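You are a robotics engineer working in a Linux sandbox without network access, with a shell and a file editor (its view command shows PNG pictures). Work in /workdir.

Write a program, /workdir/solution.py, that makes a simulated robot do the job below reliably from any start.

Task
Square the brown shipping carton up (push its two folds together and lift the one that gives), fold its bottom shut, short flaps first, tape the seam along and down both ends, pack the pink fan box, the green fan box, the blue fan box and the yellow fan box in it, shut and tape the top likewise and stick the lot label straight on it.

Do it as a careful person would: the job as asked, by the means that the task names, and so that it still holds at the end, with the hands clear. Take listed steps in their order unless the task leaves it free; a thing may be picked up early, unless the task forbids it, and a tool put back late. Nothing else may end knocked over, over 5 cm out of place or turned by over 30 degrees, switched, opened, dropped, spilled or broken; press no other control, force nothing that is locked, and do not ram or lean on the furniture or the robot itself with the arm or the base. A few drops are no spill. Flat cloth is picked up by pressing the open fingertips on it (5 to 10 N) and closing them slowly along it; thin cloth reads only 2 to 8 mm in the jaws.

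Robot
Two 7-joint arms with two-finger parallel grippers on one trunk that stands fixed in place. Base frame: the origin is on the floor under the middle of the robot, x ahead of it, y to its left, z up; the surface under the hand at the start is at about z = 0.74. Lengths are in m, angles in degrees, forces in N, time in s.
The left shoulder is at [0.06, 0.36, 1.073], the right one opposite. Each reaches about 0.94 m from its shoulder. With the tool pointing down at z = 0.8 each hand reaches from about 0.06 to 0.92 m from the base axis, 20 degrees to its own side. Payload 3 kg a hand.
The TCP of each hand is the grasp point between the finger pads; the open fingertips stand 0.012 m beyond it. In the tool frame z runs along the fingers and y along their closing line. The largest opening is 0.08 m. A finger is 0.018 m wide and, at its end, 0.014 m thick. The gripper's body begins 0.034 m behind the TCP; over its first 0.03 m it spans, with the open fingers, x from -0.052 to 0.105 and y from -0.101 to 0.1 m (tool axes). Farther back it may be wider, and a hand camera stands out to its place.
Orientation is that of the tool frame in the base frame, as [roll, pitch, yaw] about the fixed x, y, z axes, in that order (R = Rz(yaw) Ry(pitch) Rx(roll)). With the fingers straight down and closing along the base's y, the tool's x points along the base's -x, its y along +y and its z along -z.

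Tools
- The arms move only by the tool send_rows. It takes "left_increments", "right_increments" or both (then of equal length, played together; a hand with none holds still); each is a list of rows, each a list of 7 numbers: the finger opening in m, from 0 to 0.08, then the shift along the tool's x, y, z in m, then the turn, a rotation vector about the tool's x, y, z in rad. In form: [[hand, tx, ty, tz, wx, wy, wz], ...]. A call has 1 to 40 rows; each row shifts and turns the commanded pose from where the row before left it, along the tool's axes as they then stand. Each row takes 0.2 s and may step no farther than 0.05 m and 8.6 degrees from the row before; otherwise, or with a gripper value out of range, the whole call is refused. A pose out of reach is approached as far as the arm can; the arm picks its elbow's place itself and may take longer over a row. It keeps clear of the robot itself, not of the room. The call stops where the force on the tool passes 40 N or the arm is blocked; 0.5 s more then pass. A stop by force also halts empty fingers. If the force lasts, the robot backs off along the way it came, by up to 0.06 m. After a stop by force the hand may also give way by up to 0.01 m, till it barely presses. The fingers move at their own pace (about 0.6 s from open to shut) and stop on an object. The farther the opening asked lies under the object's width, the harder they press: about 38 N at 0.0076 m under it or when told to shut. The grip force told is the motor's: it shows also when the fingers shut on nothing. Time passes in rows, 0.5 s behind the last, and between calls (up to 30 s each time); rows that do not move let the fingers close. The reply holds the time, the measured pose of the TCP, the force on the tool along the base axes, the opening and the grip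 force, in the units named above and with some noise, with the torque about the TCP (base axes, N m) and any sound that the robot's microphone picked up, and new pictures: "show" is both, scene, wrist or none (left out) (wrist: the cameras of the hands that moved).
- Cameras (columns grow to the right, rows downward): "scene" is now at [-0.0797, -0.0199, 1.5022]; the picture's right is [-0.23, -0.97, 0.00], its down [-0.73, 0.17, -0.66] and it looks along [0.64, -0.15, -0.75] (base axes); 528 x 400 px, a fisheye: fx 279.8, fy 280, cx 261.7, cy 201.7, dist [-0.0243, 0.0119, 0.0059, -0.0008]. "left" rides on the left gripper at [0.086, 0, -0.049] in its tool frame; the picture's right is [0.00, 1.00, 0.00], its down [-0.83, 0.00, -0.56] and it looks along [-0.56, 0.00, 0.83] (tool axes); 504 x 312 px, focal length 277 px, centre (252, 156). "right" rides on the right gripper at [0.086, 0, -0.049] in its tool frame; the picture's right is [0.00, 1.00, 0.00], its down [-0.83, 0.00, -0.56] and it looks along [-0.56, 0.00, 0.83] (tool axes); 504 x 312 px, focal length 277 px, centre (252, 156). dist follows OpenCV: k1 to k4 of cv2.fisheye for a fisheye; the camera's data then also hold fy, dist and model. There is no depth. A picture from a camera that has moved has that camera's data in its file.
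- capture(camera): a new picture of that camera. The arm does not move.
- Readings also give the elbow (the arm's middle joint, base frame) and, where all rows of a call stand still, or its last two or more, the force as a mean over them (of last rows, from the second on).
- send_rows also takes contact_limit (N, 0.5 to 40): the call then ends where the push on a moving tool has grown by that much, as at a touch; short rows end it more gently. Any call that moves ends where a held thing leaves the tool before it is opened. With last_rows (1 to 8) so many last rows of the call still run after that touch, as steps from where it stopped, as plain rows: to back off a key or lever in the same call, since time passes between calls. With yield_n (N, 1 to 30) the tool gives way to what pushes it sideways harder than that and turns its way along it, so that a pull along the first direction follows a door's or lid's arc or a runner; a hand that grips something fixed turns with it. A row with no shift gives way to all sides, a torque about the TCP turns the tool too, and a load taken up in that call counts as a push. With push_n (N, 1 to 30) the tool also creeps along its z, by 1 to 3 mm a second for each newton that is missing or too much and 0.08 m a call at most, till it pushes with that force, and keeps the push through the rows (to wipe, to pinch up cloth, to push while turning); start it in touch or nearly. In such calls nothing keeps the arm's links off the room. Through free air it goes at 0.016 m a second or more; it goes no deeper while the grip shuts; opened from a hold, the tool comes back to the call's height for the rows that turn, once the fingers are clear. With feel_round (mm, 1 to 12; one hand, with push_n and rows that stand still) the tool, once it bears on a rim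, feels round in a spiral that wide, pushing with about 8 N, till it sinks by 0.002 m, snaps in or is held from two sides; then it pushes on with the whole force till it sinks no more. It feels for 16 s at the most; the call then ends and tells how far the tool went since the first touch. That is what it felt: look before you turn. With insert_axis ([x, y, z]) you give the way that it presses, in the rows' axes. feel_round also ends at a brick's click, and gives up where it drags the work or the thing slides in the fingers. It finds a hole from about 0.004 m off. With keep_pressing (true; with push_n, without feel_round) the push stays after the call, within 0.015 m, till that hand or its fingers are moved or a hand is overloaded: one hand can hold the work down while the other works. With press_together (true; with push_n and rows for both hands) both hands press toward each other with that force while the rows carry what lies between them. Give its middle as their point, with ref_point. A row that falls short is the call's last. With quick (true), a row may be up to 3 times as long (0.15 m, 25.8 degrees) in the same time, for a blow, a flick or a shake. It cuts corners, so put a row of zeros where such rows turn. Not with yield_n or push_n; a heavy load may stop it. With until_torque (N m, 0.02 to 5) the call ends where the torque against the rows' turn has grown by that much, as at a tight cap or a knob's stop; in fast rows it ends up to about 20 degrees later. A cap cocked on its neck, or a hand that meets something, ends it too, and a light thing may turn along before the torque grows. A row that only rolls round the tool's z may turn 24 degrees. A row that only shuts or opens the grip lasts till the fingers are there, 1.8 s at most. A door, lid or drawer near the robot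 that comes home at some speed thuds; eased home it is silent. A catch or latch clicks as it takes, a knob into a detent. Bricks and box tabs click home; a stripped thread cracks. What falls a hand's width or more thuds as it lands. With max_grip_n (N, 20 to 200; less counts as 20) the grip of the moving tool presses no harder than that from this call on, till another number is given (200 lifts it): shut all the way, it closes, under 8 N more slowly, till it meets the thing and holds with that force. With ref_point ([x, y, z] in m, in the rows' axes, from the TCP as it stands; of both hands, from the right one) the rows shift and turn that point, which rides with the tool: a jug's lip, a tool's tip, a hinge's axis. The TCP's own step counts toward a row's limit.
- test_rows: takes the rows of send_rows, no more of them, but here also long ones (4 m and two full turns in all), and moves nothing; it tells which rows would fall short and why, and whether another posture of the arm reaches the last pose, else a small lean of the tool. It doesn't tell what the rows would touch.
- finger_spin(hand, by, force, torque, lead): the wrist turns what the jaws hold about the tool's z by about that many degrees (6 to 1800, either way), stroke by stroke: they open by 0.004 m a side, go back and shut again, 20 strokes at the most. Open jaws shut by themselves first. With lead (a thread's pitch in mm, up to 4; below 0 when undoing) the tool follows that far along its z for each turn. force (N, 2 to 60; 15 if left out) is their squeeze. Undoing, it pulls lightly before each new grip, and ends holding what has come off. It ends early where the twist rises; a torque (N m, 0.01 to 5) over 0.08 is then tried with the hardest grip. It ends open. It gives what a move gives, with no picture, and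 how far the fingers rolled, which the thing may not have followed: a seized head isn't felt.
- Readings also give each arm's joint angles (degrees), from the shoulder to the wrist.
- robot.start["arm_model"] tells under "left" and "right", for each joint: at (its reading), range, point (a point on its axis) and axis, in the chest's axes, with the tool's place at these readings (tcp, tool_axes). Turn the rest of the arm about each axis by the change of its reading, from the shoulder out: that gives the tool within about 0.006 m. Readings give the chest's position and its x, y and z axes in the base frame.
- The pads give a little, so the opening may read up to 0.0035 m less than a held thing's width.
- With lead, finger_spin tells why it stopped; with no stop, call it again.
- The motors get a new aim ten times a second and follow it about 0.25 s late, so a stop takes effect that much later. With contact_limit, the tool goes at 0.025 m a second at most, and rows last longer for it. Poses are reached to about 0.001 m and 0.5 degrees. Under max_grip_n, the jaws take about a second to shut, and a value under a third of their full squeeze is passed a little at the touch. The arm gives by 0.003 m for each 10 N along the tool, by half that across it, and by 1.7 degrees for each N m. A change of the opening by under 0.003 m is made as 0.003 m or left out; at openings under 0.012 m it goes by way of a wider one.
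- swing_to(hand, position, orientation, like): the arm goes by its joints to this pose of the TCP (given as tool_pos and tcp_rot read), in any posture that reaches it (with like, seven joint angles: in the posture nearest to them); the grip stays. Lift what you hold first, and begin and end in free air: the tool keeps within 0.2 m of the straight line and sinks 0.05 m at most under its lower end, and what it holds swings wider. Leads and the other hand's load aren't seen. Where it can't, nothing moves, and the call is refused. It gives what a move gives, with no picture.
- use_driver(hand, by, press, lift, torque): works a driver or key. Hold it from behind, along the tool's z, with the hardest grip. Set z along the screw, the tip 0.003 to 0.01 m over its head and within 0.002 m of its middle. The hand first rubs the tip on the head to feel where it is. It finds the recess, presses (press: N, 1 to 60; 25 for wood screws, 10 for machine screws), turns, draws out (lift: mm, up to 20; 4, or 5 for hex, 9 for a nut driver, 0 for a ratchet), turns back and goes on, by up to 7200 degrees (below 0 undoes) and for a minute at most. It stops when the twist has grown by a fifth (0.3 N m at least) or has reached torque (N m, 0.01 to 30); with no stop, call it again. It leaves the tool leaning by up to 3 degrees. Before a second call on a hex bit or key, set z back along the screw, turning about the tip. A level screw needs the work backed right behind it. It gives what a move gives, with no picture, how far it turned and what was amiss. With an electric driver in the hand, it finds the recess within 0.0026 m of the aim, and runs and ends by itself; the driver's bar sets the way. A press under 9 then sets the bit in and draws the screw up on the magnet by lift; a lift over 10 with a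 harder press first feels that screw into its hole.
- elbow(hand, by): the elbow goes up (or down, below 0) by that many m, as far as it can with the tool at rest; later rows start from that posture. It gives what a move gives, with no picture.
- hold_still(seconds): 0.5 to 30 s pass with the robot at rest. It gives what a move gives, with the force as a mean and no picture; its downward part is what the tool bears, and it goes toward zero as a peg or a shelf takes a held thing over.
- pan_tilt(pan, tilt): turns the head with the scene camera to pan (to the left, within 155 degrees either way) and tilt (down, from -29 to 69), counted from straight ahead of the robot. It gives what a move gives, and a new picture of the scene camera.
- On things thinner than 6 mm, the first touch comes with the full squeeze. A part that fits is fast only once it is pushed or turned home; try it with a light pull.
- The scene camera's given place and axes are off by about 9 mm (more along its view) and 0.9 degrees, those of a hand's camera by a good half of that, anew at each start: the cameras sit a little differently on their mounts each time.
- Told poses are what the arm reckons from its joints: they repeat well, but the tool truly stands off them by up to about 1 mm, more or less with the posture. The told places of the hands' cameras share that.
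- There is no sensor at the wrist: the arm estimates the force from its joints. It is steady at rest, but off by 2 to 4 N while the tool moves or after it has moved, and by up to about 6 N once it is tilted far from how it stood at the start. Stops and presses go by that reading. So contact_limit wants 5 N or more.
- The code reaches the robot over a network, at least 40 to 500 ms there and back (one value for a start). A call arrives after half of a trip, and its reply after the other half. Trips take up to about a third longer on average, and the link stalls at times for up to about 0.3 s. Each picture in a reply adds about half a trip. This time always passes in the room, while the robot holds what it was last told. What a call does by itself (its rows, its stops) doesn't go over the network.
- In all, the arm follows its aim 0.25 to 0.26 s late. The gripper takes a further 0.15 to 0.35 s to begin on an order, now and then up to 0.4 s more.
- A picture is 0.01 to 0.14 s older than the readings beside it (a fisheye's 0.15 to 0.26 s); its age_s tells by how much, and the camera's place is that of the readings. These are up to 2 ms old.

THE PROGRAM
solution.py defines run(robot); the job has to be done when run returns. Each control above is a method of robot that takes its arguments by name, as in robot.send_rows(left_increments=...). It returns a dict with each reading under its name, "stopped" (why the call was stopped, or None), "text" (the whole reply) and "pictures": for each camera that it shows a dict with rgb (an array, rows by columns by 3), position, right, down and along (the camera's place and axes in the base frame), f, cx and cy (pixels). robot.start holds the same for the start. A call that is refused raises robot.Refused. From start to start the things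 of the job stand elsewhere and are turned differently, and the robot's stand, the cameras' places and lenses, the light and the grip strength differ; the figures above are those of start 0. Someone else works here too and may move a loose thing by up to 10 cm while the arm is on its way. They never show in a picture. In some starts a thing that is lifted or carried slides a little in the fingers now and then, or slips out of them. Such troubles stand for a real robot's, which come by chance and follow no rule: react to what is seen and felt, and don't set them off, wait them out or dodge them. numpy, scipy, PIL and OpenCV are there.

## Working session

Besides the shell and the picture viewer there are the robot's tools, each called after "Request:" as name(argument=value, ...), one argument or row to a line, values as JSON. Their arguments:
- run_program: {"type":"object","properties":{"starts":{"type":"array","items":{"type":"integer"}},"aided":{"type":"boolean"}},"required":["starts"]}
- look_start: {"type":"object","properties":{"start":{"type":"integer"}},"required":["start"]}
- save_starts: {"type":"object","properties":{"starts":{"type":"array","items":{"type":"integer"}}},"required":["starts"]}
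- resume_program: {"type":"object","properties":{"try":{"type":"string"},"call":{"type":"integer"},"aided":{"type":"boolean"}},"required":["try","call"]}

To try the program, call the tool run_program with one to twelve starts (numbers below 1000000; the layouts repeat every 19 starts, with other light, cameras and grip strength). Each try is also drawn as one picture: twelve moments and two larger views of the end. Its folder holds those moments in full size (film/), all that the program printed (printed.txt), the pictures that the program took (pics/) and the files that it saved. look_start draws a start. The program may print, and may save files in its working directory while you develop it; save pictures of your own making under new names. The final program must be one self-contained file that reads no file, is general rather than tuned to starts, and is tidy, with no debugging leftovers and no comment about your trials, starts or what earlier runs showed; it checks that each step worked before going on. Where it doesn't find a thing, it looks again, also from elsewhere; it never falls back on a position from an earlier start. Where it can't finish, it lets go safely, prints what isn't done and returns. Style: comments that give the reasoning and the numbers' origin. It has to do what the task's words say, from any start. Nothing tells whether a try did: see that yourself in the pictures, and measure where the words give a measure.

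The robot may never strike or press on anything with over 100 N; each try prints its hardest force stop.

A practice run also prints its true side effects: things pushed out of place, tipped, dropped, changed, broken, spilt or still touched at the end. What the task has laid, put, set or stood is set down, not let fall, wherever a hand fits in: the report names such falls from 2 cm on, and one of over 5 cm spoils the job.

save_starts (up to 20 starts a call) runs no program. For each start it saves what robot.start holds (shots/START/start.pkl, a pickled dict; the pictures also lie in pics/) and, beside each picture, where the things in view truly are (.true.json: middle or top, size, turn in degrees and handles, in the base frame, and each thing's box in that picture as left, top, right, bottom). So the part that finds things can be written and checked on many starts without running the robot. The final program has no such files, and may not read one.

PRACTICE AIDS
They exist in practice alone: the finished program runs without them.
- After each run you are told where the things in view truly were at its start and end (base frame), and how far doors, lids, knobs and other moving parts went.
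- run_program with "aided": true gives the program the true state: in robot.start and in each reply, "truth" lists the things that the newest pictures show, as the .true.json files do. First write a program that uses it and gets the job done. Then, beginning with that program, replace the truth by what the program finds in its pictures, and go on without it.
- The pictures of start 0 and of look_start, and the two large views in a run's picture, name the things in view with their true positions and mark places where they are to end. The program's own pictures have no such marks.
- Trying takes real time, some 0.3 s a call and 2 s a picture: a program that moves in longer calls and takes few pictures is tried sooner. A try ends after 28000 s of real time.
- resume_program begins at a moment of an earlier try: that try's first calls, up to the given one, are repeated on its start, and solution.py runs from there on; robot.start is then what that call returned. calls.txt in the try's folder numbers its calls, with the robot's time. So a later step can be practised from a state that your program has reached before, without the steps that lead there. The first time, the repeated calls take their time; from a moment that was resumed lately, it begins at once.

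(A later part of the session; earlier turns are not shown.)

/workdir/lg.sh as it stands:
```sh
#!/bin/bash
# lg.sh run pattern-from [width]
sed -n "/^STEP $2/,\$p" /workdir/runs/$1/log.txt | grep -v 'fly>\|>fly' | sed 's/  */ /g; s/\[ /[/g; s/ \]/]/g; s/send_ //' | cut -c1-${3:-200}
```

```bash
cd /workdir && cat src/g_job.py | sed -n 1,420p
```

```text
# ---------------------------------------------------------------- the job

OPEN, FOLDED, SHUT = (0, 0, 0, 0), (88, 50, 88, 50), (90, 90, 90, 90)
# For each box in turn: the end it goes to, where it is set down, and where its inner side is then pushed to.
PLACES = ((-1, 0.027, 0.07), (1, 0.027, 0.07), (-1, 0.027, 0.024), (1, 0.022, None))
# Each hand sees its half of the table from three sides: the point looked at, and the headings.
VIEWS = {"left": ((0.54, 0.08, TABLE), (-170, -80, 30)), "right": ((0.54, -0.35, TABLE), (170, 80, -30))}


def apart(spot, other):
    """How far two spots differ; a turn counts as the way of a point 0.1 out."""
    return np.linalg.norm((spot - other)[:2]) + 0.1 * abs(math.radians(wrap(spot[2] - other[2])))


def aligned(spot, like):
    """The spot of a thing that looks the same from both ends, with the heading nearer to that of another."""
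    return np.append(spot[:2], like[2] + wrap(spot[2] - like[2], 180))


def within_reach(hand, pose):
    """A pose in free air, moved towards the shoulder or away from it till the arm reaches it at ease."""
    inward = heading(bearing(SHOULDER[hand] - pose.position)) * np.sign(math.dist(SHOULDER[hand][:2], pose.position[:2]) - 0.38)
    poses = [pose.moved(inward * distance) for distance in np.arange(0, 0.25, 0.02)]
    return next((near for near in poses if posture(hand, near.position, near.R)[1] >= MARGIN), pose)


def joints_for(hand, pose, wrist=None):
    """The best posture for a pose, or the one whose last joint is nearest to an angle."""
    options = [joints for joints, _ in postures(hand, *pose[:2]) or postures(hand, *within_reach(hand, pose)[:2])]
    if not options:
        raise Trouble(f"the {hand} arm cannot reach {pose.position.round(2)}")
    return options[0] if wrist is None else min(options, key=lambda joints: abs(joints[6] - wrist))


def both(make, *keys):
    """The two hands' paths through the poses `make(side, *key)`."""
    return {hand: [make(side, *key) for key in keys] for hand, side in SIDE.items()}


def found(thing, share=0.5):
    """A rightly placed shape finds edges under 0.7 to 1 of its outline, a wrong one under far less."""
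    return thing.match > share and thing.evidence >= 12


class Job:
    def __init__(self, robot):
        self.rig = Rig(robot)
        self.table = self.carton = self.gun = self.label = self.leaflet = self.work = None  # spots
        self.boxes, self.offered = {}, None  # the spots of the fan boxes on the table, and the last one taken to the carton
        self.stance, self.skew, self.flaps = None, 0, OPEN  # the flat carton has no stance
        self.pictures = []  # those of the latest look
        self.gun_home, self.gun_out, self.hold = None, False, NOMINAL_HOLD  # it is out from being lifted till it is back home
        self.label_on = "feeder"  # then "hand", then "carton"
        self.put_back = None  # how to get rid of what a hand holds, should trouble come

    # ------------------------------------------------------------ getting about

    def swing(self, **goals):
        """Swings each hand to its (pose, posture). One that finds no way tries again when the other has moved."""
        barred = [hand for hand, goal in goals.items() if not self.rig.swing(hand, *goal)]
        for hand in barred:
            if not self.rig.swing(hand, *goals[hand]):
                raise Trouble(f"the {hand} arm finds no way to {goals[hand][0].position.round(2)}")

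    def glide(self, step=0.04, **poses):
        """Straight through free air; an arm that winds itself up to a joint's end on the way swings the rest."""
        try:
            self.rig.move(**poses, step=step)
        except FellShort:
            self.swing(**{hand: (pose, joints_for(hand, pose)) for hand, pose in poses.items()})

    def rise(self, *hands, to=CLEAR_Z):
        low = {hand: within_reach(hand, self.rig.aim[hand].raised(to)) for hand in hands if self.rig.aim[hand].position[2] < to - 0.005}
        if low:
            self.glide(**low)

    def fly(self, over=CLEAR_Z, wrist=None, **paths):
        """Up to a height, through free air and down to the start of each hand's path, and along it."""
        self.rise(*paths, to=over)
        starts = {hand: path if isinstance(path, Pose) else path[0] for hand, path in paths.items()}
        self.swing(**{hand: (within_reach(hand, pose.raised(max(over, pose.position[2]))), joints_for(hand, pose, wrist))
                      for hand, pose in starts.items()})
        self.rig.move(**paths)

    def carry(self, hand, pose, over=CLEAR_Z):
        """Takes what a hand holds to a pose, level with it or higher, and turning the way that the wrist's last joint allows."""
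        rig = self.rig
        height = max(pose.position[2], rig.aim[hand].position[2])
        start, above = (within_reach(hand, end.raised(height)).opened(0) for end in (rig.aim[hand], pose))
        rig.move(**{hand: start}, step=0.02)
        change = joints_for(hand, pose) - rig.joints(hand)
        middle = between(start, above, 0.5)._replace(R=rot(Z, SIDE[hand] * (change[6] - change[0] - change[2]) / 2) @ start.R)
        try:
            rig.move(**{hand: [middle, above, pose.opened(0)]}, step=0.03)
        except FellShort:
            self.fly(**{hand: pose.opened(0)}, over=over)

    def park(self, *hands):
        away = {hand: PARK[hand] for hand in hands if np.linalg.norm(self.rig.aim[hand].position - PARK[hand].position) > 0.005}
        if away:
            self.fly(**away)

    def let_go(self):
        """After trouble the hands draw back along their fingers, put back what they hold and go to their parking places."""
        rig = self.rig
        for hand in HANDS:
            with contextlib.suppress(Trouble):
                pose = rig.aim[hand] = rig.pose(hand).opened(rig.aim[hand].opening)
                if pose.position[2] < CLEAR_Z - 0.005:
                    rig.move(**{hand: pose.moved(Z * 0.01 - pose.R[:, 2] * 0.03)}, step=0.01, loose=True)
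        if self.put_back:
            with contextlib.suppress(Dropped):
                self.put_back()
            self.put_back = None
        for hand in HANDS:
            with contextlib.suppress(Trouble):
                self.park(hand)

    # ------------------------------------------------------------ looking

    def outlooks(self, views=VIEWS):
        """Pictures of the table from one place after another, for as long as they are asked for."""
        self.park(*HANDS)
        yield self.rig.picture("scene")
        for hand, (target, yaws) in views.items():
            for yaw in yaws:
                self.fly(**{hand: within_reach(hand, gaze(np.array(target), yaw, 0.48))})
                yield self.rig.picture(hand)
            self.park(hand)

    def locate(self, what, finder, pictures=()):
        """Searches the whole table for a thing, in the given pictures and then in new ones."""
        for picture in itertools.chain(pictures, self.outlooks()):
            with contextlib.suppress(Trouble):
                thing = finder(picture, self.table)
                fit([thing], [picture])
                if found(thing):
                    self.park(*HANDS)
                    return thing
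        raise Trouble(f"{what} was not found")

    def locate_box(self, colour, pictures=()):
        """Of a box's two headings, the one nearer to ahead suits the wrist's last joint."""
        box = self.locate(f"the {colour} fan box", partial(find_box, colour), pictures)
        box.values[2] = wrap(box.values[2] + 10, 180) - 10
        return box

    def refit(self, thing, *cameras, steps=(0.02, 0.02, 10), variants=((),)):
        """Fits a thing to new pictures. Someone may have moved it by 0.1 m, so the search starts all round."""
        self.pictures = [self.rig.picture(name) for name in cameras]
        shifts = (0, -0.04, 0.04, -0.08, 0.08)
        guesses = [(*shifted(thing.spot, along, left), *more) for along in shifts for left in shifts for more in variants]
        search(thing, self.pictures, guesses, steps)
        fit([thing], self.pictures)
        return found(thing)

    def still_there(self, thing, *cameras):
        """From close up a camera sees so little of a thing that a search would slide along it, so it is only fitted."""
        fit([thing], [self.rig.picture(name) for name in cameras], (0.01, 0.005, 0.003))
        return found(thing)

    def survey(self):
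        """Finds everything, and learns how the cameras sit on their mounts from seeing it all from many sides."""
        self.rig.call("pan_tilt", pan=-12, tilt=48)
        pictures = list(self.outlooks())
        self.table = find_table(pictures[0])
        carton = self.locate("the flat carton", find_flat_carton, pictures)
        gun, label = self.locate("the tape gun", find_gun, pictures), self.locate("the label", find_label, pictures)
        boxes = [self.locate_box(colour, pictures) for colour in BOX_COLOURS]
        if crease_side(carton.spot, pictures[:1]) < 0:
            carton.values[2] += 180
        fit([carton, gun, label, *boxes], pictures, (0.03, 0.02, 0.008, 0.004), list(self.rig.cameras.values()))
        self.table = find_table(pictures[0])
        leaflet = find_leaflet(pictures[0], self.table)
        fit([leaflet], pictures[:1])
        self.carton, self.gun, self.label, self.leaflet = carton.spot, gun.spot, label.spot, leaflet.spot
        self.carton[2] = 85 + wrap(self.carton[2] - 85)
        self.boxes, self.gun_home = {box.colour: box.spot for box in boxes}, self.gun

    def carton_shape(self):
        if self.stance is None:
            return lying("card", FLAT_CARTON, self.carton)
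        return made_up(self.stance, self.carton, self.flaps, self.skew)

    def measure(self):
        """Looks at the carton with the head and from beyond both ends, and takes its spot, skew and flaps from that."""
        flat = self.stance is None
        for turn in (0, -30, 30):
            carton = self.carton_shape()
            seen_as = (*self.carton[:2], (85 if flat else self.carton[2]) + turn)
            views = {hand: within_reach(hand, watching(side, seen_as, 0.8 if flat else 0.87)) for hand, side in SIDE.items()}
            self.fly(left=views["left"].opened(0 if self.label_on == "hand" else 0.08), right=views["right"])
            steps = (0.02, 0.02, 10) if flat else (0.02, 0.02, 10, 0 if self.stance.shut else 8, 20, 20, 20, 20)
            skews = [(skew,) for skew in (0, 25, 50, 70, 85)] if self.stance == TUBE else [()]  # it may have sunk back
            if self.refit(carton, "scene", *HANDS, steps=steps, variants=skews):
                break
        else:
            if not flat:
                raise Trouble("the carton does not stand as it should")
            carton = self.locate("the flat carton", find_flat_carton)
        self.carton = aligned(carton.spot, self.carton)
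        if not flat:
            self.skew, self.flaps = carton.values[3], np.minimum(carton.values[4:], 90)

    def confirm(self):
        """A last look before the hands touch the carton."""
        carton = self.carton_shape()
        carton.spread[3:] = 1
        if not (self.refit(carton, "scene") or self.refit(carton, "scene", *HANDS)) or apart(carton.spot, self.carton) > 0.02:
            raise Trouble("the carton is not where it was")

    # ------------------------------------------------------------ making room

    def fixed_blocks(self):
        """What has to stay where it is."""
        return feeder_blocks(self.label) + leaflet_blocks(self.leaflet) + ([] if self.gun_out else gun_blocks(self.gun))

    def blocks_around(self, colour=None):
        """All that lies on the table but one box."""
        others = [box_block(spot) for other, spot in self.boxes.items() if other != colour]
        return self.fixed_blocks() + others + [carton_block(self.carton, self.stance)]

    def pick_box(self, colour, choose):
        """Grips a fan box as `choose(spot)` says, looking at it from above and again just before the fingers go round it."""
        rig = self.rig
        for _ in range(6):
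            grip = choose(self.boxes[colour])
            self.fly(left=on_box(self.boxes[colour], grip).raised(0.9))
            for z, look in ((0.9, self.refit), (0.815, self.still_there)):
                spot = self.boxes[colour]
                rig.move(left=[on_box(spot, grip).raised(rig.aim["left"].position[2]), on_box(spot, grip).raised(z)])
                box = lying(colour, FAN_BOX, spot)
                seen = look(box, "left", "scene")
                self.boxes[colour] = aligned((box if seen else self.locate_box(colour)).spot, spot)
                if not seen or apart(self.boxes[colour], spot) > 0.012:
                    break
            else:
                pose = on_box(self.boxes[colour], grip)
                with contextlib.suppress(Touched):
                    rig.move(left=[pose.raised(0.81), pose], step=0.005, contact_limit=10)
                    if 0.033 < rig.grip("left", 0, 20) < 0.049:  # the box is 0.045 wide, or 0.038 on its side
                        self.put_back = partial(self.return_box, self.boxes[colour], grip)
                        return grip
                    rig.grip("left", pose.opening)
        raise Trouble(f"the {colour} fan box could not be picked up")

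    def carry_box(self, pose):
        rig = self.rig
        if rig.aim["left"].position[2] < 0.87:
            rig.move(left=rig.aim["left"].raised(0.87), step=0.02)
        self.carry("left", pose)
        if rig.opening("left") < 0.03:
            raise Dropped("the box has slipped out")

    def set_box_down(self, spot, grip):
        pose = on_box(spot, grip)
        self.carry_box(pose.raised(0.87))
        self.rig.move(left=pose.opened(0).raised(0.83))
        with contextlib.suppress(Touched):  # a box that has slid in the fingers meets the table sooner
            self.rig.move(left=pose.opened(0), step=0.005, contact_limit=8)
        self.rig.grip("left", pose.opening)
        self.put_back = None
        self.rise("left")

    def return_box(self, spot, grip):
        """From anywhere, the carton included."""
        if self.rig.opening("left") > 0.03:
            self.rise("left", to=1.0)
            self.set_box_down(spot, grip)

    def slide_box(self, colour):
        """Draws a box out of a tight place with a fingertip on its top."""
        pose, shift = plan_slide(self.boxes[colour], self.table, self.blocks_around(colour))
        self.fly(left=[pose.raised(0.9), pose.moved(Z * 0.02)])
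        self.rig.move(left=[pose, pose.moved(shift), pose.moved(shift + Z * 0.02)], step=0.005)

    def move_box(self, colour, taken):
        """Works towards a box lying clear of the spheres `taken`, where it is easy to pick up for packing."""
        blocks, goals = self.blocks_around(colour), []

        def choose(spot):
            grip = plan_grip(spot, OTHER_GRIPS, blocks)
            goals.append(plan_box_place(spot, grip, taken, self.table, blocks))
            return grip

        try:
            grip = self.pick_box(colour, choose)
            self.set_box_down(goals[-1], grip)
        except NoRoom:
            self.slide_box(colour)
        except Dropped:  # it is then looked for with the others
            self.put_back = None

    def locate_boxes(self):
        self.park(*HANDS)
        scene = self.rig.picture("scene")
        self.boxes = {colour: self.locate_box(colour, [scene]).spot for colour in self.boxes}

    def clear_away(self, *uses):
        """Moves the boxes that are in the way of some uses of space, beginning with the outermost."""
        taken = np.concatenate([filled(use)[0] for use in uses])
        for _ in range(9):
            self.locate_boxes()
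            in_the_way = [colour for colour, spot in self.boxes.items() if gap(taken, [box_block(spot)]) < ROOM]
            if not in_the_way:
                return
            self.move_box(max(in_the_way, key=lambda colour: self.boxes[colour][1]), taken)
        raise Trouble("the fan boxes could not be cleared away")

    def drag(self, goal, top, offset=(0, 0)):
        """Slides the carton to a spot, with both hands pressing on it down to a height."""
        def hands(*shares, z=top):
            return {hand: [dragging(self.carton, goal, share, z, offset)[hand] for share in shares] for hand in HANDS}

        self.fly(**hands(0, z=top + 0.025))
        self.confirm()
        self.rig.move(**hands(0, z=top + 0.01), step=0.005)
        self.rig.move(**hands(0), step=0.002)
        self.rig.move(**hands(*np.linspace(0, 1, 2 + int(abs(goal[2] - self.carton[2]) / 5))[1:]), step=0.008)
        self.rig.move(**hands(1, z=top + 0.025), step=0.01)
        self.carton = goal
        self.measure()

    def make_room(self):
        """Chooses where to work, clears that of boxes and brings the flat carton to where it can be squared up."""
        blocks = self.fixed_blocks()
        self.work = plan_work(self.table, self.label, blocks)
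        for _ in range(12):  # the fingers slip on the card, so a drag may go only half of its way
            goal = plan_squaring(self.carton, self.work, self.table, blocks)
            uses = [*squaring_uses(goal, self.work), *work_uses(self.work)]
            if apart(goal, self.carton) < 0.008:
                return self.clear_away(*uses)
            way = plan_drag(self.carton, goal, self.table, blocks)
            # In a turn of more than 30 degrees the arms would meet, so the hands then take a new hold.
            goal = way[0] + (way[1] - way[0]) * 30 / max(30, abs(way[1][2] - way[0][2]))
            offset = plan_press(self.carton, goal, self.table, blocks)
            swept = [flat_rims(a + (b - a) * share) for a, b in zip(way, way[1:]) for share in np.linspace(0.2, 1, 5)]
            self.clear_away(*swept, *drag_uses(self.carton, goal, TABLE, offset), *uses)
            # The fingers are sent 0.003 to 0.007 into the card, which the arms' give makes 9 to 19 N.
            self.drag(goal, 0.7455, offset)
        raise Trouble("the flat carton could not be brought to a free place")

    # ------------------------------------------------------------ squaring and turning

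    def square_up(self):
        """The creases spring back by some 45 degrees, so the walls are bent to 135, or farther if that was too little."""
        if self.stance is None:
            self.make_room()
        bend = 135
        for _ in range(4):
            if self.stance and self.skew < 5:
                return
            self.raise_fold(bend)
            if self.skew < 20:
                bend = min(155, bend + self.skew)
        raise Trouble("the carton does not stay square")

    def raise_fold(self, bend):
        """Pushes the two folds together and lifts the right one, which gives; a leaning tube is taken up where it stands."""
        rig, start, flat = self.rig, 0, self.carton
        if self.stance:
            start = 90 - self.skew
            flat = shifted(self.carton, END_WALL / 2 * cosd(start) - lower_wall(RAISED))

        def folds(*keys):
            if not start:
                return both(raising, *[(flat, *key) for key in keys])
            # The left hand could not reach much farther, so now the lower wall stays put and the right fold swings round it.
            return {"left": [raising(1, flat, max(angle, RAISED), *rest) for angle, *rest in keys],
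                    "right": [raising(-1, shifted(flat, lower_wall(RAISED) - lower_wall(angle)), angle, *rest) for angle, *rest in keys]}

        self.fly(**folds((start, -0.014, 0.1), (start, -0.012, 0.025)))
        self.confirm()
        rig.move(**folds((start, -0.008)), step=0.005)
        self.carton, self.stance, self.skew = shifted(flat, lower_wall(RAISED)), TUBE, 0
        # 0.009 of squeeze from each side is about 23 N, enough to start the buckling; less holds the fold later.
        rig.move(**folds((start, np.interp(start, (10, 25, 76), (0.009, 0.004, 0)))), step=0.002)
        way = ((4, 0.009), (10, 0.009), (15, 0.006), (25, 0.004), (40, 0.003), (50, 0.002), (60, 0.002), (RAISED, 0.002),
               (76, 0), (82, 0), (90, 0), (102, 0))
        rig.move(**folds(*[key for key in way if key[0] > start]), step=0.004)
        rig.move(left=[raising(1, flat, 102, -out, up) for out, up in ((0.02, 0.01), (0.05, 0.1), (0.13, 0.25))], step=0.02)
        rig.move(right=[leaning_over(flat, a) for a in np.linspace(102, bend, 6)], step=0.005)
        rig.wait(6)
        rig.move(right=[leaning_over(flat, a, 0.1775) for a in np.linspace(bend, 90, 6)] + [leaning_over(flat, 80, 0.2145)], step=0.006)
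        self.measure()

    def at_ends(self, point, roll, tilt, *keys):
        """Both hands' paths at the carton's end walls, through pairs of a height and a distance from the middle."""
        return both(at_end, *[(np.append(point[:2], z), self.carton[2], roll, half, tilt) for z, half in keys])

    def clasp(self, point, roll, tilt):
        """Takes the carton between the hands. Each is sent 0.006 into its end wall, which the arms' give makes about 13 N."""
        rig, hands = self.rig, partial(self.at_ends, point, roll, tilt)
        self.fly(**hands((CLEAR_Z, 0.19), (TURN_Z, 0.15), (point[2], 0.14)))
        self.confirm()
        rig.move(**hands((point[2], 0.131)), step=0.005)
        free = rig.force("left") - rig.force("right")
        rig.move(**hands((point[2], CLASPED)), step=0.003)
        if (rig.force("left") - rig.force("right") - free) @ heading(self.carton[2]) / 2 < 6:
            raise Trouble("the hands did not feel the carton between them")

    def unclasp(self, point, tilt):
        self.rig.move(**self.at_ends(point, 0, tilt, (point[2], 0.13)), step=0.004)
        self.rig.move(**self.at_ends(point, 0, tilt, (point[2], 0.145), (1.0, 0.16)))
        self.rig.move(**self.at_ends(point, 0, 30, (CLEAR_Z, 0.2)))
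        self.measure()

    def turn(self, turn):
        """Turns the carton's near side up, and sets it down at the work spot."""
        if self.stance == turn.after:
            return
        rig, start, goal = self.rig, self.carton, landing(turn, self.work)
        self.clear_away(*turn_uses(turn, start, goal, turn.tilt), *work_uses(self.work))
        first, last = turn_grips(turn, start, goal)
        self.clasp(first, -90, 6)
        rig.move(**both(at_end, (first + Z * 0.02, start[2], -90, CLASPED)), step=0.01)
        turning = [(np.append((first + (last - first) * share)[:2], TURN_Z), start[2] + (goal[2] - start[2]) * share,
                    90 * share - 90, CLASPED) for share in np.linspace(0, 1, 19)]
```

```bash
cd /workdir && wc -l src/*.py && cat lq.sh gl.sh st.sh && ./gl.sh 119 200 30
```

```text
   200 src/a_base.py
   222 src/b_vision.py
   166 src/c_rig.py
   242 src/d_things.py
   300 src/e_poses.py
   351 src/f_plan.py
   918 src/g_job.py
  2399 total
#!/bin/bash
# lq.sh run step [width]: the log without joints and box fits
./lg.sh $1 $2 400 | sed 's/ J\[[^]]*\]//g; s/ | true/ |/; s/^ //; s/ (the readings.*//' | grep -v "^FIT \(pink\|green\|blue\|yellow\) \['p..._s'\]" | grep -v '^\(File\|~\|\^\|raise\|try\|self\.\|hold =\)' | sed -E 's/ [a-z_]+>/ /; s/\b(bbf|btf|fbf|ftf|lbf|ltf|rbf|rtf|rw|bw)=-?0\.[0-9] //g' | cut -c1-${3:-200}
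#!/bin/bash
for r in runs/$1_*; do echo "== $r"; grep -h "FALLEN\|LETGO\|STOP\|DRAW\|RIGHT\|MAKEWAY\|elbow\|REFUSED\|SHORT\|BACK\|DROP\|TROUBLE" $r/log.txt | grep -v "as much as was asked" | sed 's/; the commanded.*//; s/stopped in //; s/(right hand)//; s/the force on the tool //; s/send_ //; s/(the readings.*//; s/ handle \[[^]]*\]//; s/ \[\[[^]]*\]\]//' | uniq | cut -c1-${2:-170} | head -${3:-30}; done
#!/bin/bash
# st.sh run: one line a start, and the troubles
for r in runs/$1_*; do
  echo "== $r G$(grep -o ' G[0-9]* ' $r/log.txt | tr -d ' G' | sort -n | tail -1) steps: $(grep '^STEP' $r/log.txt | awk '{for(i=1;i<=NF;i++) if($i=="cpu"){printf "%s:%d ", $2, $(i-1)}}')"
  grep -h "LETGO\|TROUBLE\|ODD\|REFUSED\|thud\|crack\|left the tool" $r/log.txt | sed 's/ J\[[^]]*\]//g; s/<run_path>\.//; s/run_path>\.//; s/(the readings.*)//; s/send_ //; s/the commanded pose.*)//' | uniq -c | cut -c5-${2:-190}
done
== runs/119_start59
  119.9 carry_box>carry:1577 L [0.664 0.127 0.871] F[-1  2  2] o0.032 J[ 24  32  -3 105   3  44  16] thud  STOP row 8 (left hand): the held thing left the tool
  510.8 elbow start_strip>lift_elbow:583 R [ 0.664 -0.029  1.21 ] F[ 0  0 -4] o0.022 J[ 2 24 29 71  7 82 32]    SHORT right hand out of reach, approached as far as the arm can row 1
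  600.9 elbow start_strip>lift_elbow:583 R [ 0.567 -0.323  1.209] F[ 0  1 -5] o0.022 J[   2  -12    5  112  -10   77 -166]    SHORT right hand out of reach, approached as far as the arm can row 1
  1054.2 set_box_down>carry_box:1733 L [0.83  0.199 0.852] F[0 1 1] o0.033 J[ 13  61  -2  55   2  64 -38]   STOP row 5 (left hand): the held thing left the tool
  1314.1 elbow start_strip>lift_elbow:583 R [ 0.658 -0.031  1.122] F[-2  2 -5] o0.022 J[ 0 24 30 84  8 71 30]    SHORT right hand out of reach, approached as far as the arm can row 1
  1402.3 elbow start_strip>lift_elbow:583 R [ 0.552 -0.328  1.12 ] F[ 0  2 -4] o0.022 J[   3  -14    4  128  -11   62 -162]    SHORT right hand out of reach, approached as far as the arm can row 1
== runs/119_start61
  414.5 elbow start_strip>lift_elbow:583 R [ 0.581 -0.079  1.21 ] F[-4  1 -4] o0.022 J[-22   0  45 101  18  72  29]    SHORT right hand out of reach, approached as far as the arm can row 1
  505.9 elbow start_strip>lift_elbow:583 R [ 0.45  -0.362  1.208] F[ 0 -1 -4] o0.022 J[  14  -30   -7  128  -13   84 -161]    SHORT right hand out of reach, approached as far as the arm can row 1
  664.0 elbow start_strip>lift_elbow:583 R [ 0.575 -0.078  1.21 ] F[-4 -1 -4] o0.022 J[-18   0  41 101  19  73  28]    SHORT right hand out of reach, approached as far as the arm can row 1
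  756.5 elbow start_strip>lift_elbow:583 R [ 0.452 -0.362  1.211] F[-1  0 -4] o0.022 J[  14  -31   -8  128  -14   83 -161]    SHORT right hand out of reach, approached as far as the arm can row 1
  914.4 elbow start_strip>lift_elbow:583 R [ 0.576 -0.078  1.21 ] F[-3 -2 -4] o0.022 J[-20  -1  43 102  18  72  28]    SHORT right hand out of reach, approached as far as the arm can row 1
  1005.7 elbow start_strip>lift_elbow:583 R [ 0.449 -0.362  1.21 ] F[-2  1 -4] o0.022 J[  16  -31   -9  128  -14   84 -160]    SHORT right hand out of reach, approached as far as the arm can row 1
  1164.1 elbow start_strip>lift_elbow:583 R [ 0.576 -0.078  1.209] F[-4  0 -6] o0.022 J[-17   0  40 101  18  73  29]    SHORT right hand out of reach, approached as far as the arm can row 1
  1255.2 elbow start_strip>lift_elbow:583 R [ 0.451 -0.362  1.209] F[-2  1 -4] o0.022 J[  15  -31   -8  128  -14   84 -160]    SHORT right hand out of reach, approached as far as the arm can row 1
  1405.8 tape>tape_from_left:2193 R [ 0.538 -0.521  1.171] F[ 0  1 -1] o0.000 J[-34 -10  10 115  13  76 -38]   STOP row 5 : the held thing left the tool
LETGO <run_path>.Dropped: a move ended early (row 5 : the held thing left the tool
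FALLEN ['p126_scene'] [ 0.468 -0.245  0.865] z [ 0.97 -0.26  0.  ] | true [0.542, -0.373, 0.767] -10.0 176
LETGO <run_path>.NoRoom: there is no room for the carton ['tape:2215', 'recover_gun:2092', 'make_way:2070']
FALLEN ['p140_scene'] [ 0.472 -0.24   0.857] z [ 0.97 -0.26  0.  ] | true [0.542, -0.373, 0.767] -10.0 176
LETGO <run_path>.NoRoom: there is no room for the carton ['tape:2215', 'recover_gun:2092', 'make_way:2070']
FALLEN ['p154_scene'] [ 0.468 -0.243  0.865] z [ 0.97 -0.26  0.  ] | true [0.542, -0.373, 0.767] -10.0 176
LETGO <run_path>.NoRoom: there is no room for the carton ['tape:2215', 'recover_gun:2092', 'make_way:2070']
TROUBLE there is no room for the carton
== runs/119_start62
  449.7 elbow start_strip>lift_elbow:583 R [ 0.678 -0.054  1.209] F[ 1  0 -5] o0.022 J[-6 26 38 71  2 81 37]    SHORT right hand out of reach, approached as far as the arm can row 1
  548.5 elbow start_strip>lift_elbow:583 R [ 0.547 -0.337  1.211] F[ 0  0 -4] o0.022 J[  -2  -15    8  115   -9   78 -162]    SHORT right hand out of reach, approached as far as the arm can row 1
  1284.8 elbow start_strip>lift_elbow:583 R [ 0.678 -0.069  1.124] F[ 1  1 -5] o0.022 J[12 20 10 86 15 70 28]    SHORT right hand out of reach, approached as far as the arm can row 1
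  1385.4 elbow start_strip>lift_elbow:583 R [ 0.544 -0.353  1.124] F[ 0  0 -6] o0.022 J[  24  -14  -18  126  -16   68 -156]    SHORT right hand out of reach, approached as far as the arm can row 1
== runs/119_start63
  434.9 elbow start_strip>lift_elbow:583 R [ 0.684 -0.053  1.205] F[ 1  1 -4] o0.022 J[ 5 24 23 70  8 81 33]    SHORT right hand out of reach, approached as far as the arm can row 1
  492.2 measure_hold>carry:1577 R [ 0.693 -0.505  1.252] F[1 1 0] o0.000 J[-15  12  -1  80  11  80 -52] thud  STOP row 11 : the held thing left the tool
LETGO <run_path>.Dropped: a move ended early (row 11 : the held thing left the tool
FALLEN ['p061_scene'] [ 0.579 -0.22   0.868] z [ 0.97 -0.26  0.04] | true [0.655, -0.374, 0.767] -15.0 176
LETGO <run_path>.NoRoom: there is no room for the hands at the carton ['tape:2215', 'recover_gun:2092', 'make_way:2070']
FALLEN ['p075_scene'] [ 0.582 -0.219  0.872] z [ 0.96 -0.25  0.15] | true [0.655, -0.374, 0.767] -15.0 176
LETGO <run_path>.NoRoom: there is no room for the hands at the carton ['tape:2215', 'recover_gun:2092', 'make_way:2070']
FALLEN ['p089_scene'] [ 0.58  -0.22   0.871] z [ 0.96 -0.25  0.07] | true [0.655, -0.374, 0.767] -15.0 176
LETGO <run_path>.NoRoom: there is no room for the hands at the carton ['tape:2215', 'recover_gun:2092', 'make_way:2070']
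TROUBLE there is no room for the hands at the carton
== runs/119_start64
  454.0 elbow start_strip>lift_elbow:583 R [ 0.637 -0.077  1.207] F[ 0 -1 -5] o0.022 J[17 10  5 89 17 74 37]    SHORT right hand out of reach, approached as far as the arm can row 1
  511.2 measure_hold>carry:1577 R [ 0.626 -0.508  1.25 ] F[-2  0  1] o0.000 J[ 18  -1 -36  96  11  77 -55] snap, thud  STOP row 12 : the held thing left the tool
LETGO <run_path>.Dropped: a move ended early (row 12 : the held thing left the tool
FALLEN ['p063_scene'] [ 0.525 -0.124  0.891] z [-0.98  0.18 -0.04] | true [0.569, -0.335, 0.767] -15.0 176
LETGO <run_path>.NoRoom: there is no room for the hands at the carton ['tape:2215', 'recover_gun:2092', 'make_way:2070']
FALLEN ['p077_scene'] [ 0.525 -0.124  0.891] z [-0.98  0.18 -0.04] | true [0.569, -0.335, 0.767] -15.0 176
LETGO <run_path>.NoRoom: there is no room for the hands at the carton ['tape:2215', 'recover_gun:2092', 'make_way:2070']
FALLEN ['p091_scene'] [ 0.525 -0.125  0.887] z [-0.98  0.18 -0.03] | true [0.569, -0.335, 0.767] -15.0 176
LETGO <run_path>.NoRoom: there is no room for the hands at the carton ['tape:2215', 'recover_gun:2092', 'make_way:2070']
TROUBLE there is no room for the hands at the carton
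== runs/119_start65
  428.8 elbow start_strip>lift_elbow:583 R [ 0.651 -0.094  1.205] F[ 1 -1 -4] o0.022 J[-4 13 26 86 12 76 38]    SHORT right hand out of reach, approached as far as the arm can row 1
  516.8 elbow start_strip>lift_elbow:583 R [ 0.474 -0.355  1.201] F[ 1 -2 -4] o0.022 J[  24  -28  -15  127  -19   81 -146]    SHORT right hand out of reach, approached as far as the arm can row 1
  1176.4 elbow start_strip>lift_elbow:583 R [ 0.651 -0.098  1.122] F[ 1  0 -5] o0.022 J[-19  15  43  99   8  62  39]    SHORT right hand out of reach, approached as far as the arm can row 1
  1262.5 elbow start_strip>lift_elbow:583 R [ 0.464 -0.356  1.118] F[ 1  0 -3] o0.022 J[   9  -28   -3  140  -14   68 -148]    SHORT right hand out of reach, approached as far as the arm can row 1
== runs/119_start66
  443.6 elbow start_strip>lift_elbow:583 R [ 0.629 -0.075  1.206] F[-1  0 -5] o0.022 J[ 3 11 21 88 15 78 30]    SHORT right hand out of reach, approached as far as the arm can row 1
  541.3 elbow start_strip>lift_elbow:583 R [ 0.497 -0.358  1.203] F[-1  0 -5] o0.022 J[  24  -26  -16  125  -19   78 -156]    SHORT right hand out of reach, approached as far as the arm can row 1
  1252.1 elbow start_strip>lift_elbow:583 R [ 0.628 -0.082  1.122] F[ 0  1 -4] o0.022 J[-22  14  47 101   8  63  33]    SHORT right hand out of reach, approached as far as the arm can row 1
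  1348.5 elbow start_strip>lift_elbow:583 R [ 0.486 -0.363  1.119] F[ 0  0 -4] o0.022 J[   0  -25    4  138  -10   65 -160]    SHORT right hand out of reach, approached as far as the arm can row 1
== runs/119_start67
  389.3 elbow start_strip>lift_elbow:583 R [ 0.646 -0.096  1.208] F[ 0 -1 -5] o0.022 J[-23  16  49  87   6  76  41]    SHORT right hand out of reach, approached as far as the arm can row 1
  478.0 elbow start_strip>lift_elbow:583 R [ 0.471 -0.352  1.205] F[-1 -1 -5] o0.022 J[   6  -28    1  128  -12   78 -152]    SHORT right hand out of reach, approached as far as the arm can row 1
  1098.3 elbow start_strip>lift_elbow:583 R [ 0.648 -0.112  1.123] F[-1  0 -7] o0.022 J[-30  17  53 100   6  63  41]    SHORT right hand out of reach, approached as far as the arm can row 1
  1188.9 elbow start_strip>lift_elbow:583 R [ 0.463 -0.356  1.122] F[-2  0 -6] o0.022 J[   1  -29    4  141  -11   66 -150]    SHORT right hand out of reach, approached as far as the arm can row 1
== runs/119_start70
  438.1 elbow start_strip>lift_elbow:583 R [ 0.583 -0.05   1.212] F[ 0 -1 -1] o0.022 J[-15   8  43  92  14  78  29]    SHORT right hand out of reach, approached as far as the arm can row 1
  530.1 elbow start_strip>lift_elbow:583 R [ 0.478 -0.342  1.207] F[ 0 -2 -2] o0.022 J[  11  -30   -3  130  -13   75 -166]    SHORT right hand out of reach, approached as far as the arm can row 1
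  1197.3 elbow start_strip>lift_elbow:583 R [ 0.58  -0.066  1.124] F[ 0  0 -1] o0.022 J[-14   6  40 106  17  66  26]    SHORT right hand out of reach, approached as far as the arm can row 1
  1286.5 elbow start_strip>lift_elbow:583 R [ 0.466 -0.35   1.121] F[ 2  1 -2] o0.022 J[  13  -30   -6  142  -16   64 -159]    SHORT right hand out of reach, approached as far as the arm can row 1
== runs/119_start72
  523.4 elbow start_strip>lift_elbow:583 R [ 0.695 -0.078  1.206] F[ 1  0 -6] o0.022 J[-3 26 30 70  6 81 43]    SHORT right hand out of reach, approached as far as the arm can row 1
  618.2 elbow start_strip>lift_elbow:583 R [ 0.528 -0.337  1.209] F[-1  1 -4] o0.022 J[   8  -17    0  117  -11   80 -152]    SHORT right hand out of reach, approached as far as the arm can row 1
  1359.4 elbow start_strip>lift_elbow:583 R [ 0.691 -0.09   1.122] F[ 0  1 -5] o0.022 J[-8 23 32 87  7 67 40]    SHORT right hand out of reach, approached as far as the arm can row 1
  1458.5 elbow start_strip>lift_elbow:583 R [ 0.511 -0.338  1.123] F[-1  1 -5] o0.022 J[   8  -18   -1  131  -12   68 -147]    SHORT right hand out of reach, approached as far as the arm can row 1
  REFUSED swing_to the robot refused a call (it found no way there; nothing moved)
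LETGO <run_path>.Trouble: the left arm finds no way to [ 0.67 -0.03  1.1 ] ['stick_label:2354', 'peel_label:2311', 'fly:1564']
  REFUSED swing_to the robot refused a call (it found no way there; nothing moved)
LETGO <run_path>.Trouble: the left arm finds no way to [ 0.67 -0.03  1.1 ] ['stick_label:2354', 'peel_label:2311', 'fly:1564']
  REFUSED swing_to the robot refused a call (it found no way there; nothing moved)
LETGO <run_path>.Trouble: the left arm finds no way to [ 0.67 -0.03  1.1 ] ['stick_label:2354', 'peel_label:2311', 'fly:1564']
TROUBLE the left arm finds no way to [ 0.67 -0.03  1.1 ]
== runs/119_start74
  452.1 elbow start_strip>lift_elbow:583 R [ 0.633 -0.066  1.208] F[ 0  3 -5] o0.022 J[-136  -13  155   86   25   80   29]    SHORT right hand out of reach, approached as far as the arm can row 1
  545.2 elbow start_strip>lift_elbow:583 R [ 0.482 -0.344  1.206] F[ 2 -1 -5] o0.022 J[-142   29  156  126  -23   82 -145]    SHORT right hand out of reach, approached as far as the arm can row 1
  1243.9 elbow start_strip>lift_elbow:583 R [ 0.63  -0.068  1.121] F[ 0  3 -5] o0.022 J[  6  11  18 100  16  63  33]    SHORT right hand out of reach, approached as far as the arm can row 1
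  1333.3 elbow start_strip>lift_elbow:583 R [ 0.474 -0.341  1.12 ] F[ 0  0 -4] o0.022 J[   7  -26    0  138  -12   68 -152]    SHORT right hand out of reach, approached as far as the arm can row 1
  1494.8 rise>glide:1551 L [0.723 0.008 1.078] F[ 1  2 -2] o0.000 J[  38   40  -18   61 -163  -33  -97]    SHORT left hand out of reach, approached as far as the arm can row 4 (row 4: joint 5, 6 at it
  REFUSED swing_to the robot refused a call (it found no way there; nothing moved)
LETGO <run_path>.Trouble: the left arm finds no way to [0.72 0.01 1.1 ] ['stick_label:2354', 'peel_label:2328', 'park:1584']
  REFUSED swing_to the robot refused a call (it found no way there; nothing moved)
LETGO <run_path>.Trouble: the left arm finds no way to [ 0.59 -0.03  1.15] ['measure:1675', 'fly:1564', 'swing:1546']
  REFUSED swing_to the robot refused a call (it found no way there; nothing moved)
LETGO <run_path>.Trouble: the left arm finds no way to [ 0.59 -0.03  1.15] ['measure:1675', 'fly:1564', 'swing:1546']
  REFUSED swing_to the robot refused a call (it found no way there; nothing moved)
LETGO <run_path>.Trouble: the left arm finds no way to [ 0.59 -0.03  1.15] ['measure:1675', 'fly:1564', 'swing:1546']
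  REFUSED swing_to the robot refused a call (it found no way there; nothing moved)
TROUBLE the left arm finds no way to [ 0.59 -0.03  1.15]
== runs/119_start75
  419.1 elbow start_strip>lift_elbow:583 R [ 0.682 -0.053  1.206] F[-1  0 -4] o0.022 J[13 21 12 74 12 77 32]    SHORT right hand out of reach, approached as far as the arm can row 1
  502.9 elbow start_strip>lift_elbow:583 R [ 0.552 -0.338  1.203] F[-1  0 -5] o0.022 J[  24  -13  -16  113  -14   81 -159]    SHORT right hand out of reach, approached as far as the arm can row 1
  1100.6 elbow start_strip>lift_elbow:583 R [ 0.679 -0.061  1.122] F[-2  1 -6] o0.022 J[ 8 20 16 87 13 67 30]    SHORT right hand out of reach, approached as far as the arm can row 1
  1184.3 elbow start_strip>lift_elbow:583 R [ 0.54  -0.344  1.121] F[-1 -2 -5] o0.022 J[  19  -14  -12  127  -15   68 -156]    SHORT right hand out of reach, approached as far as the arm can row 1
```

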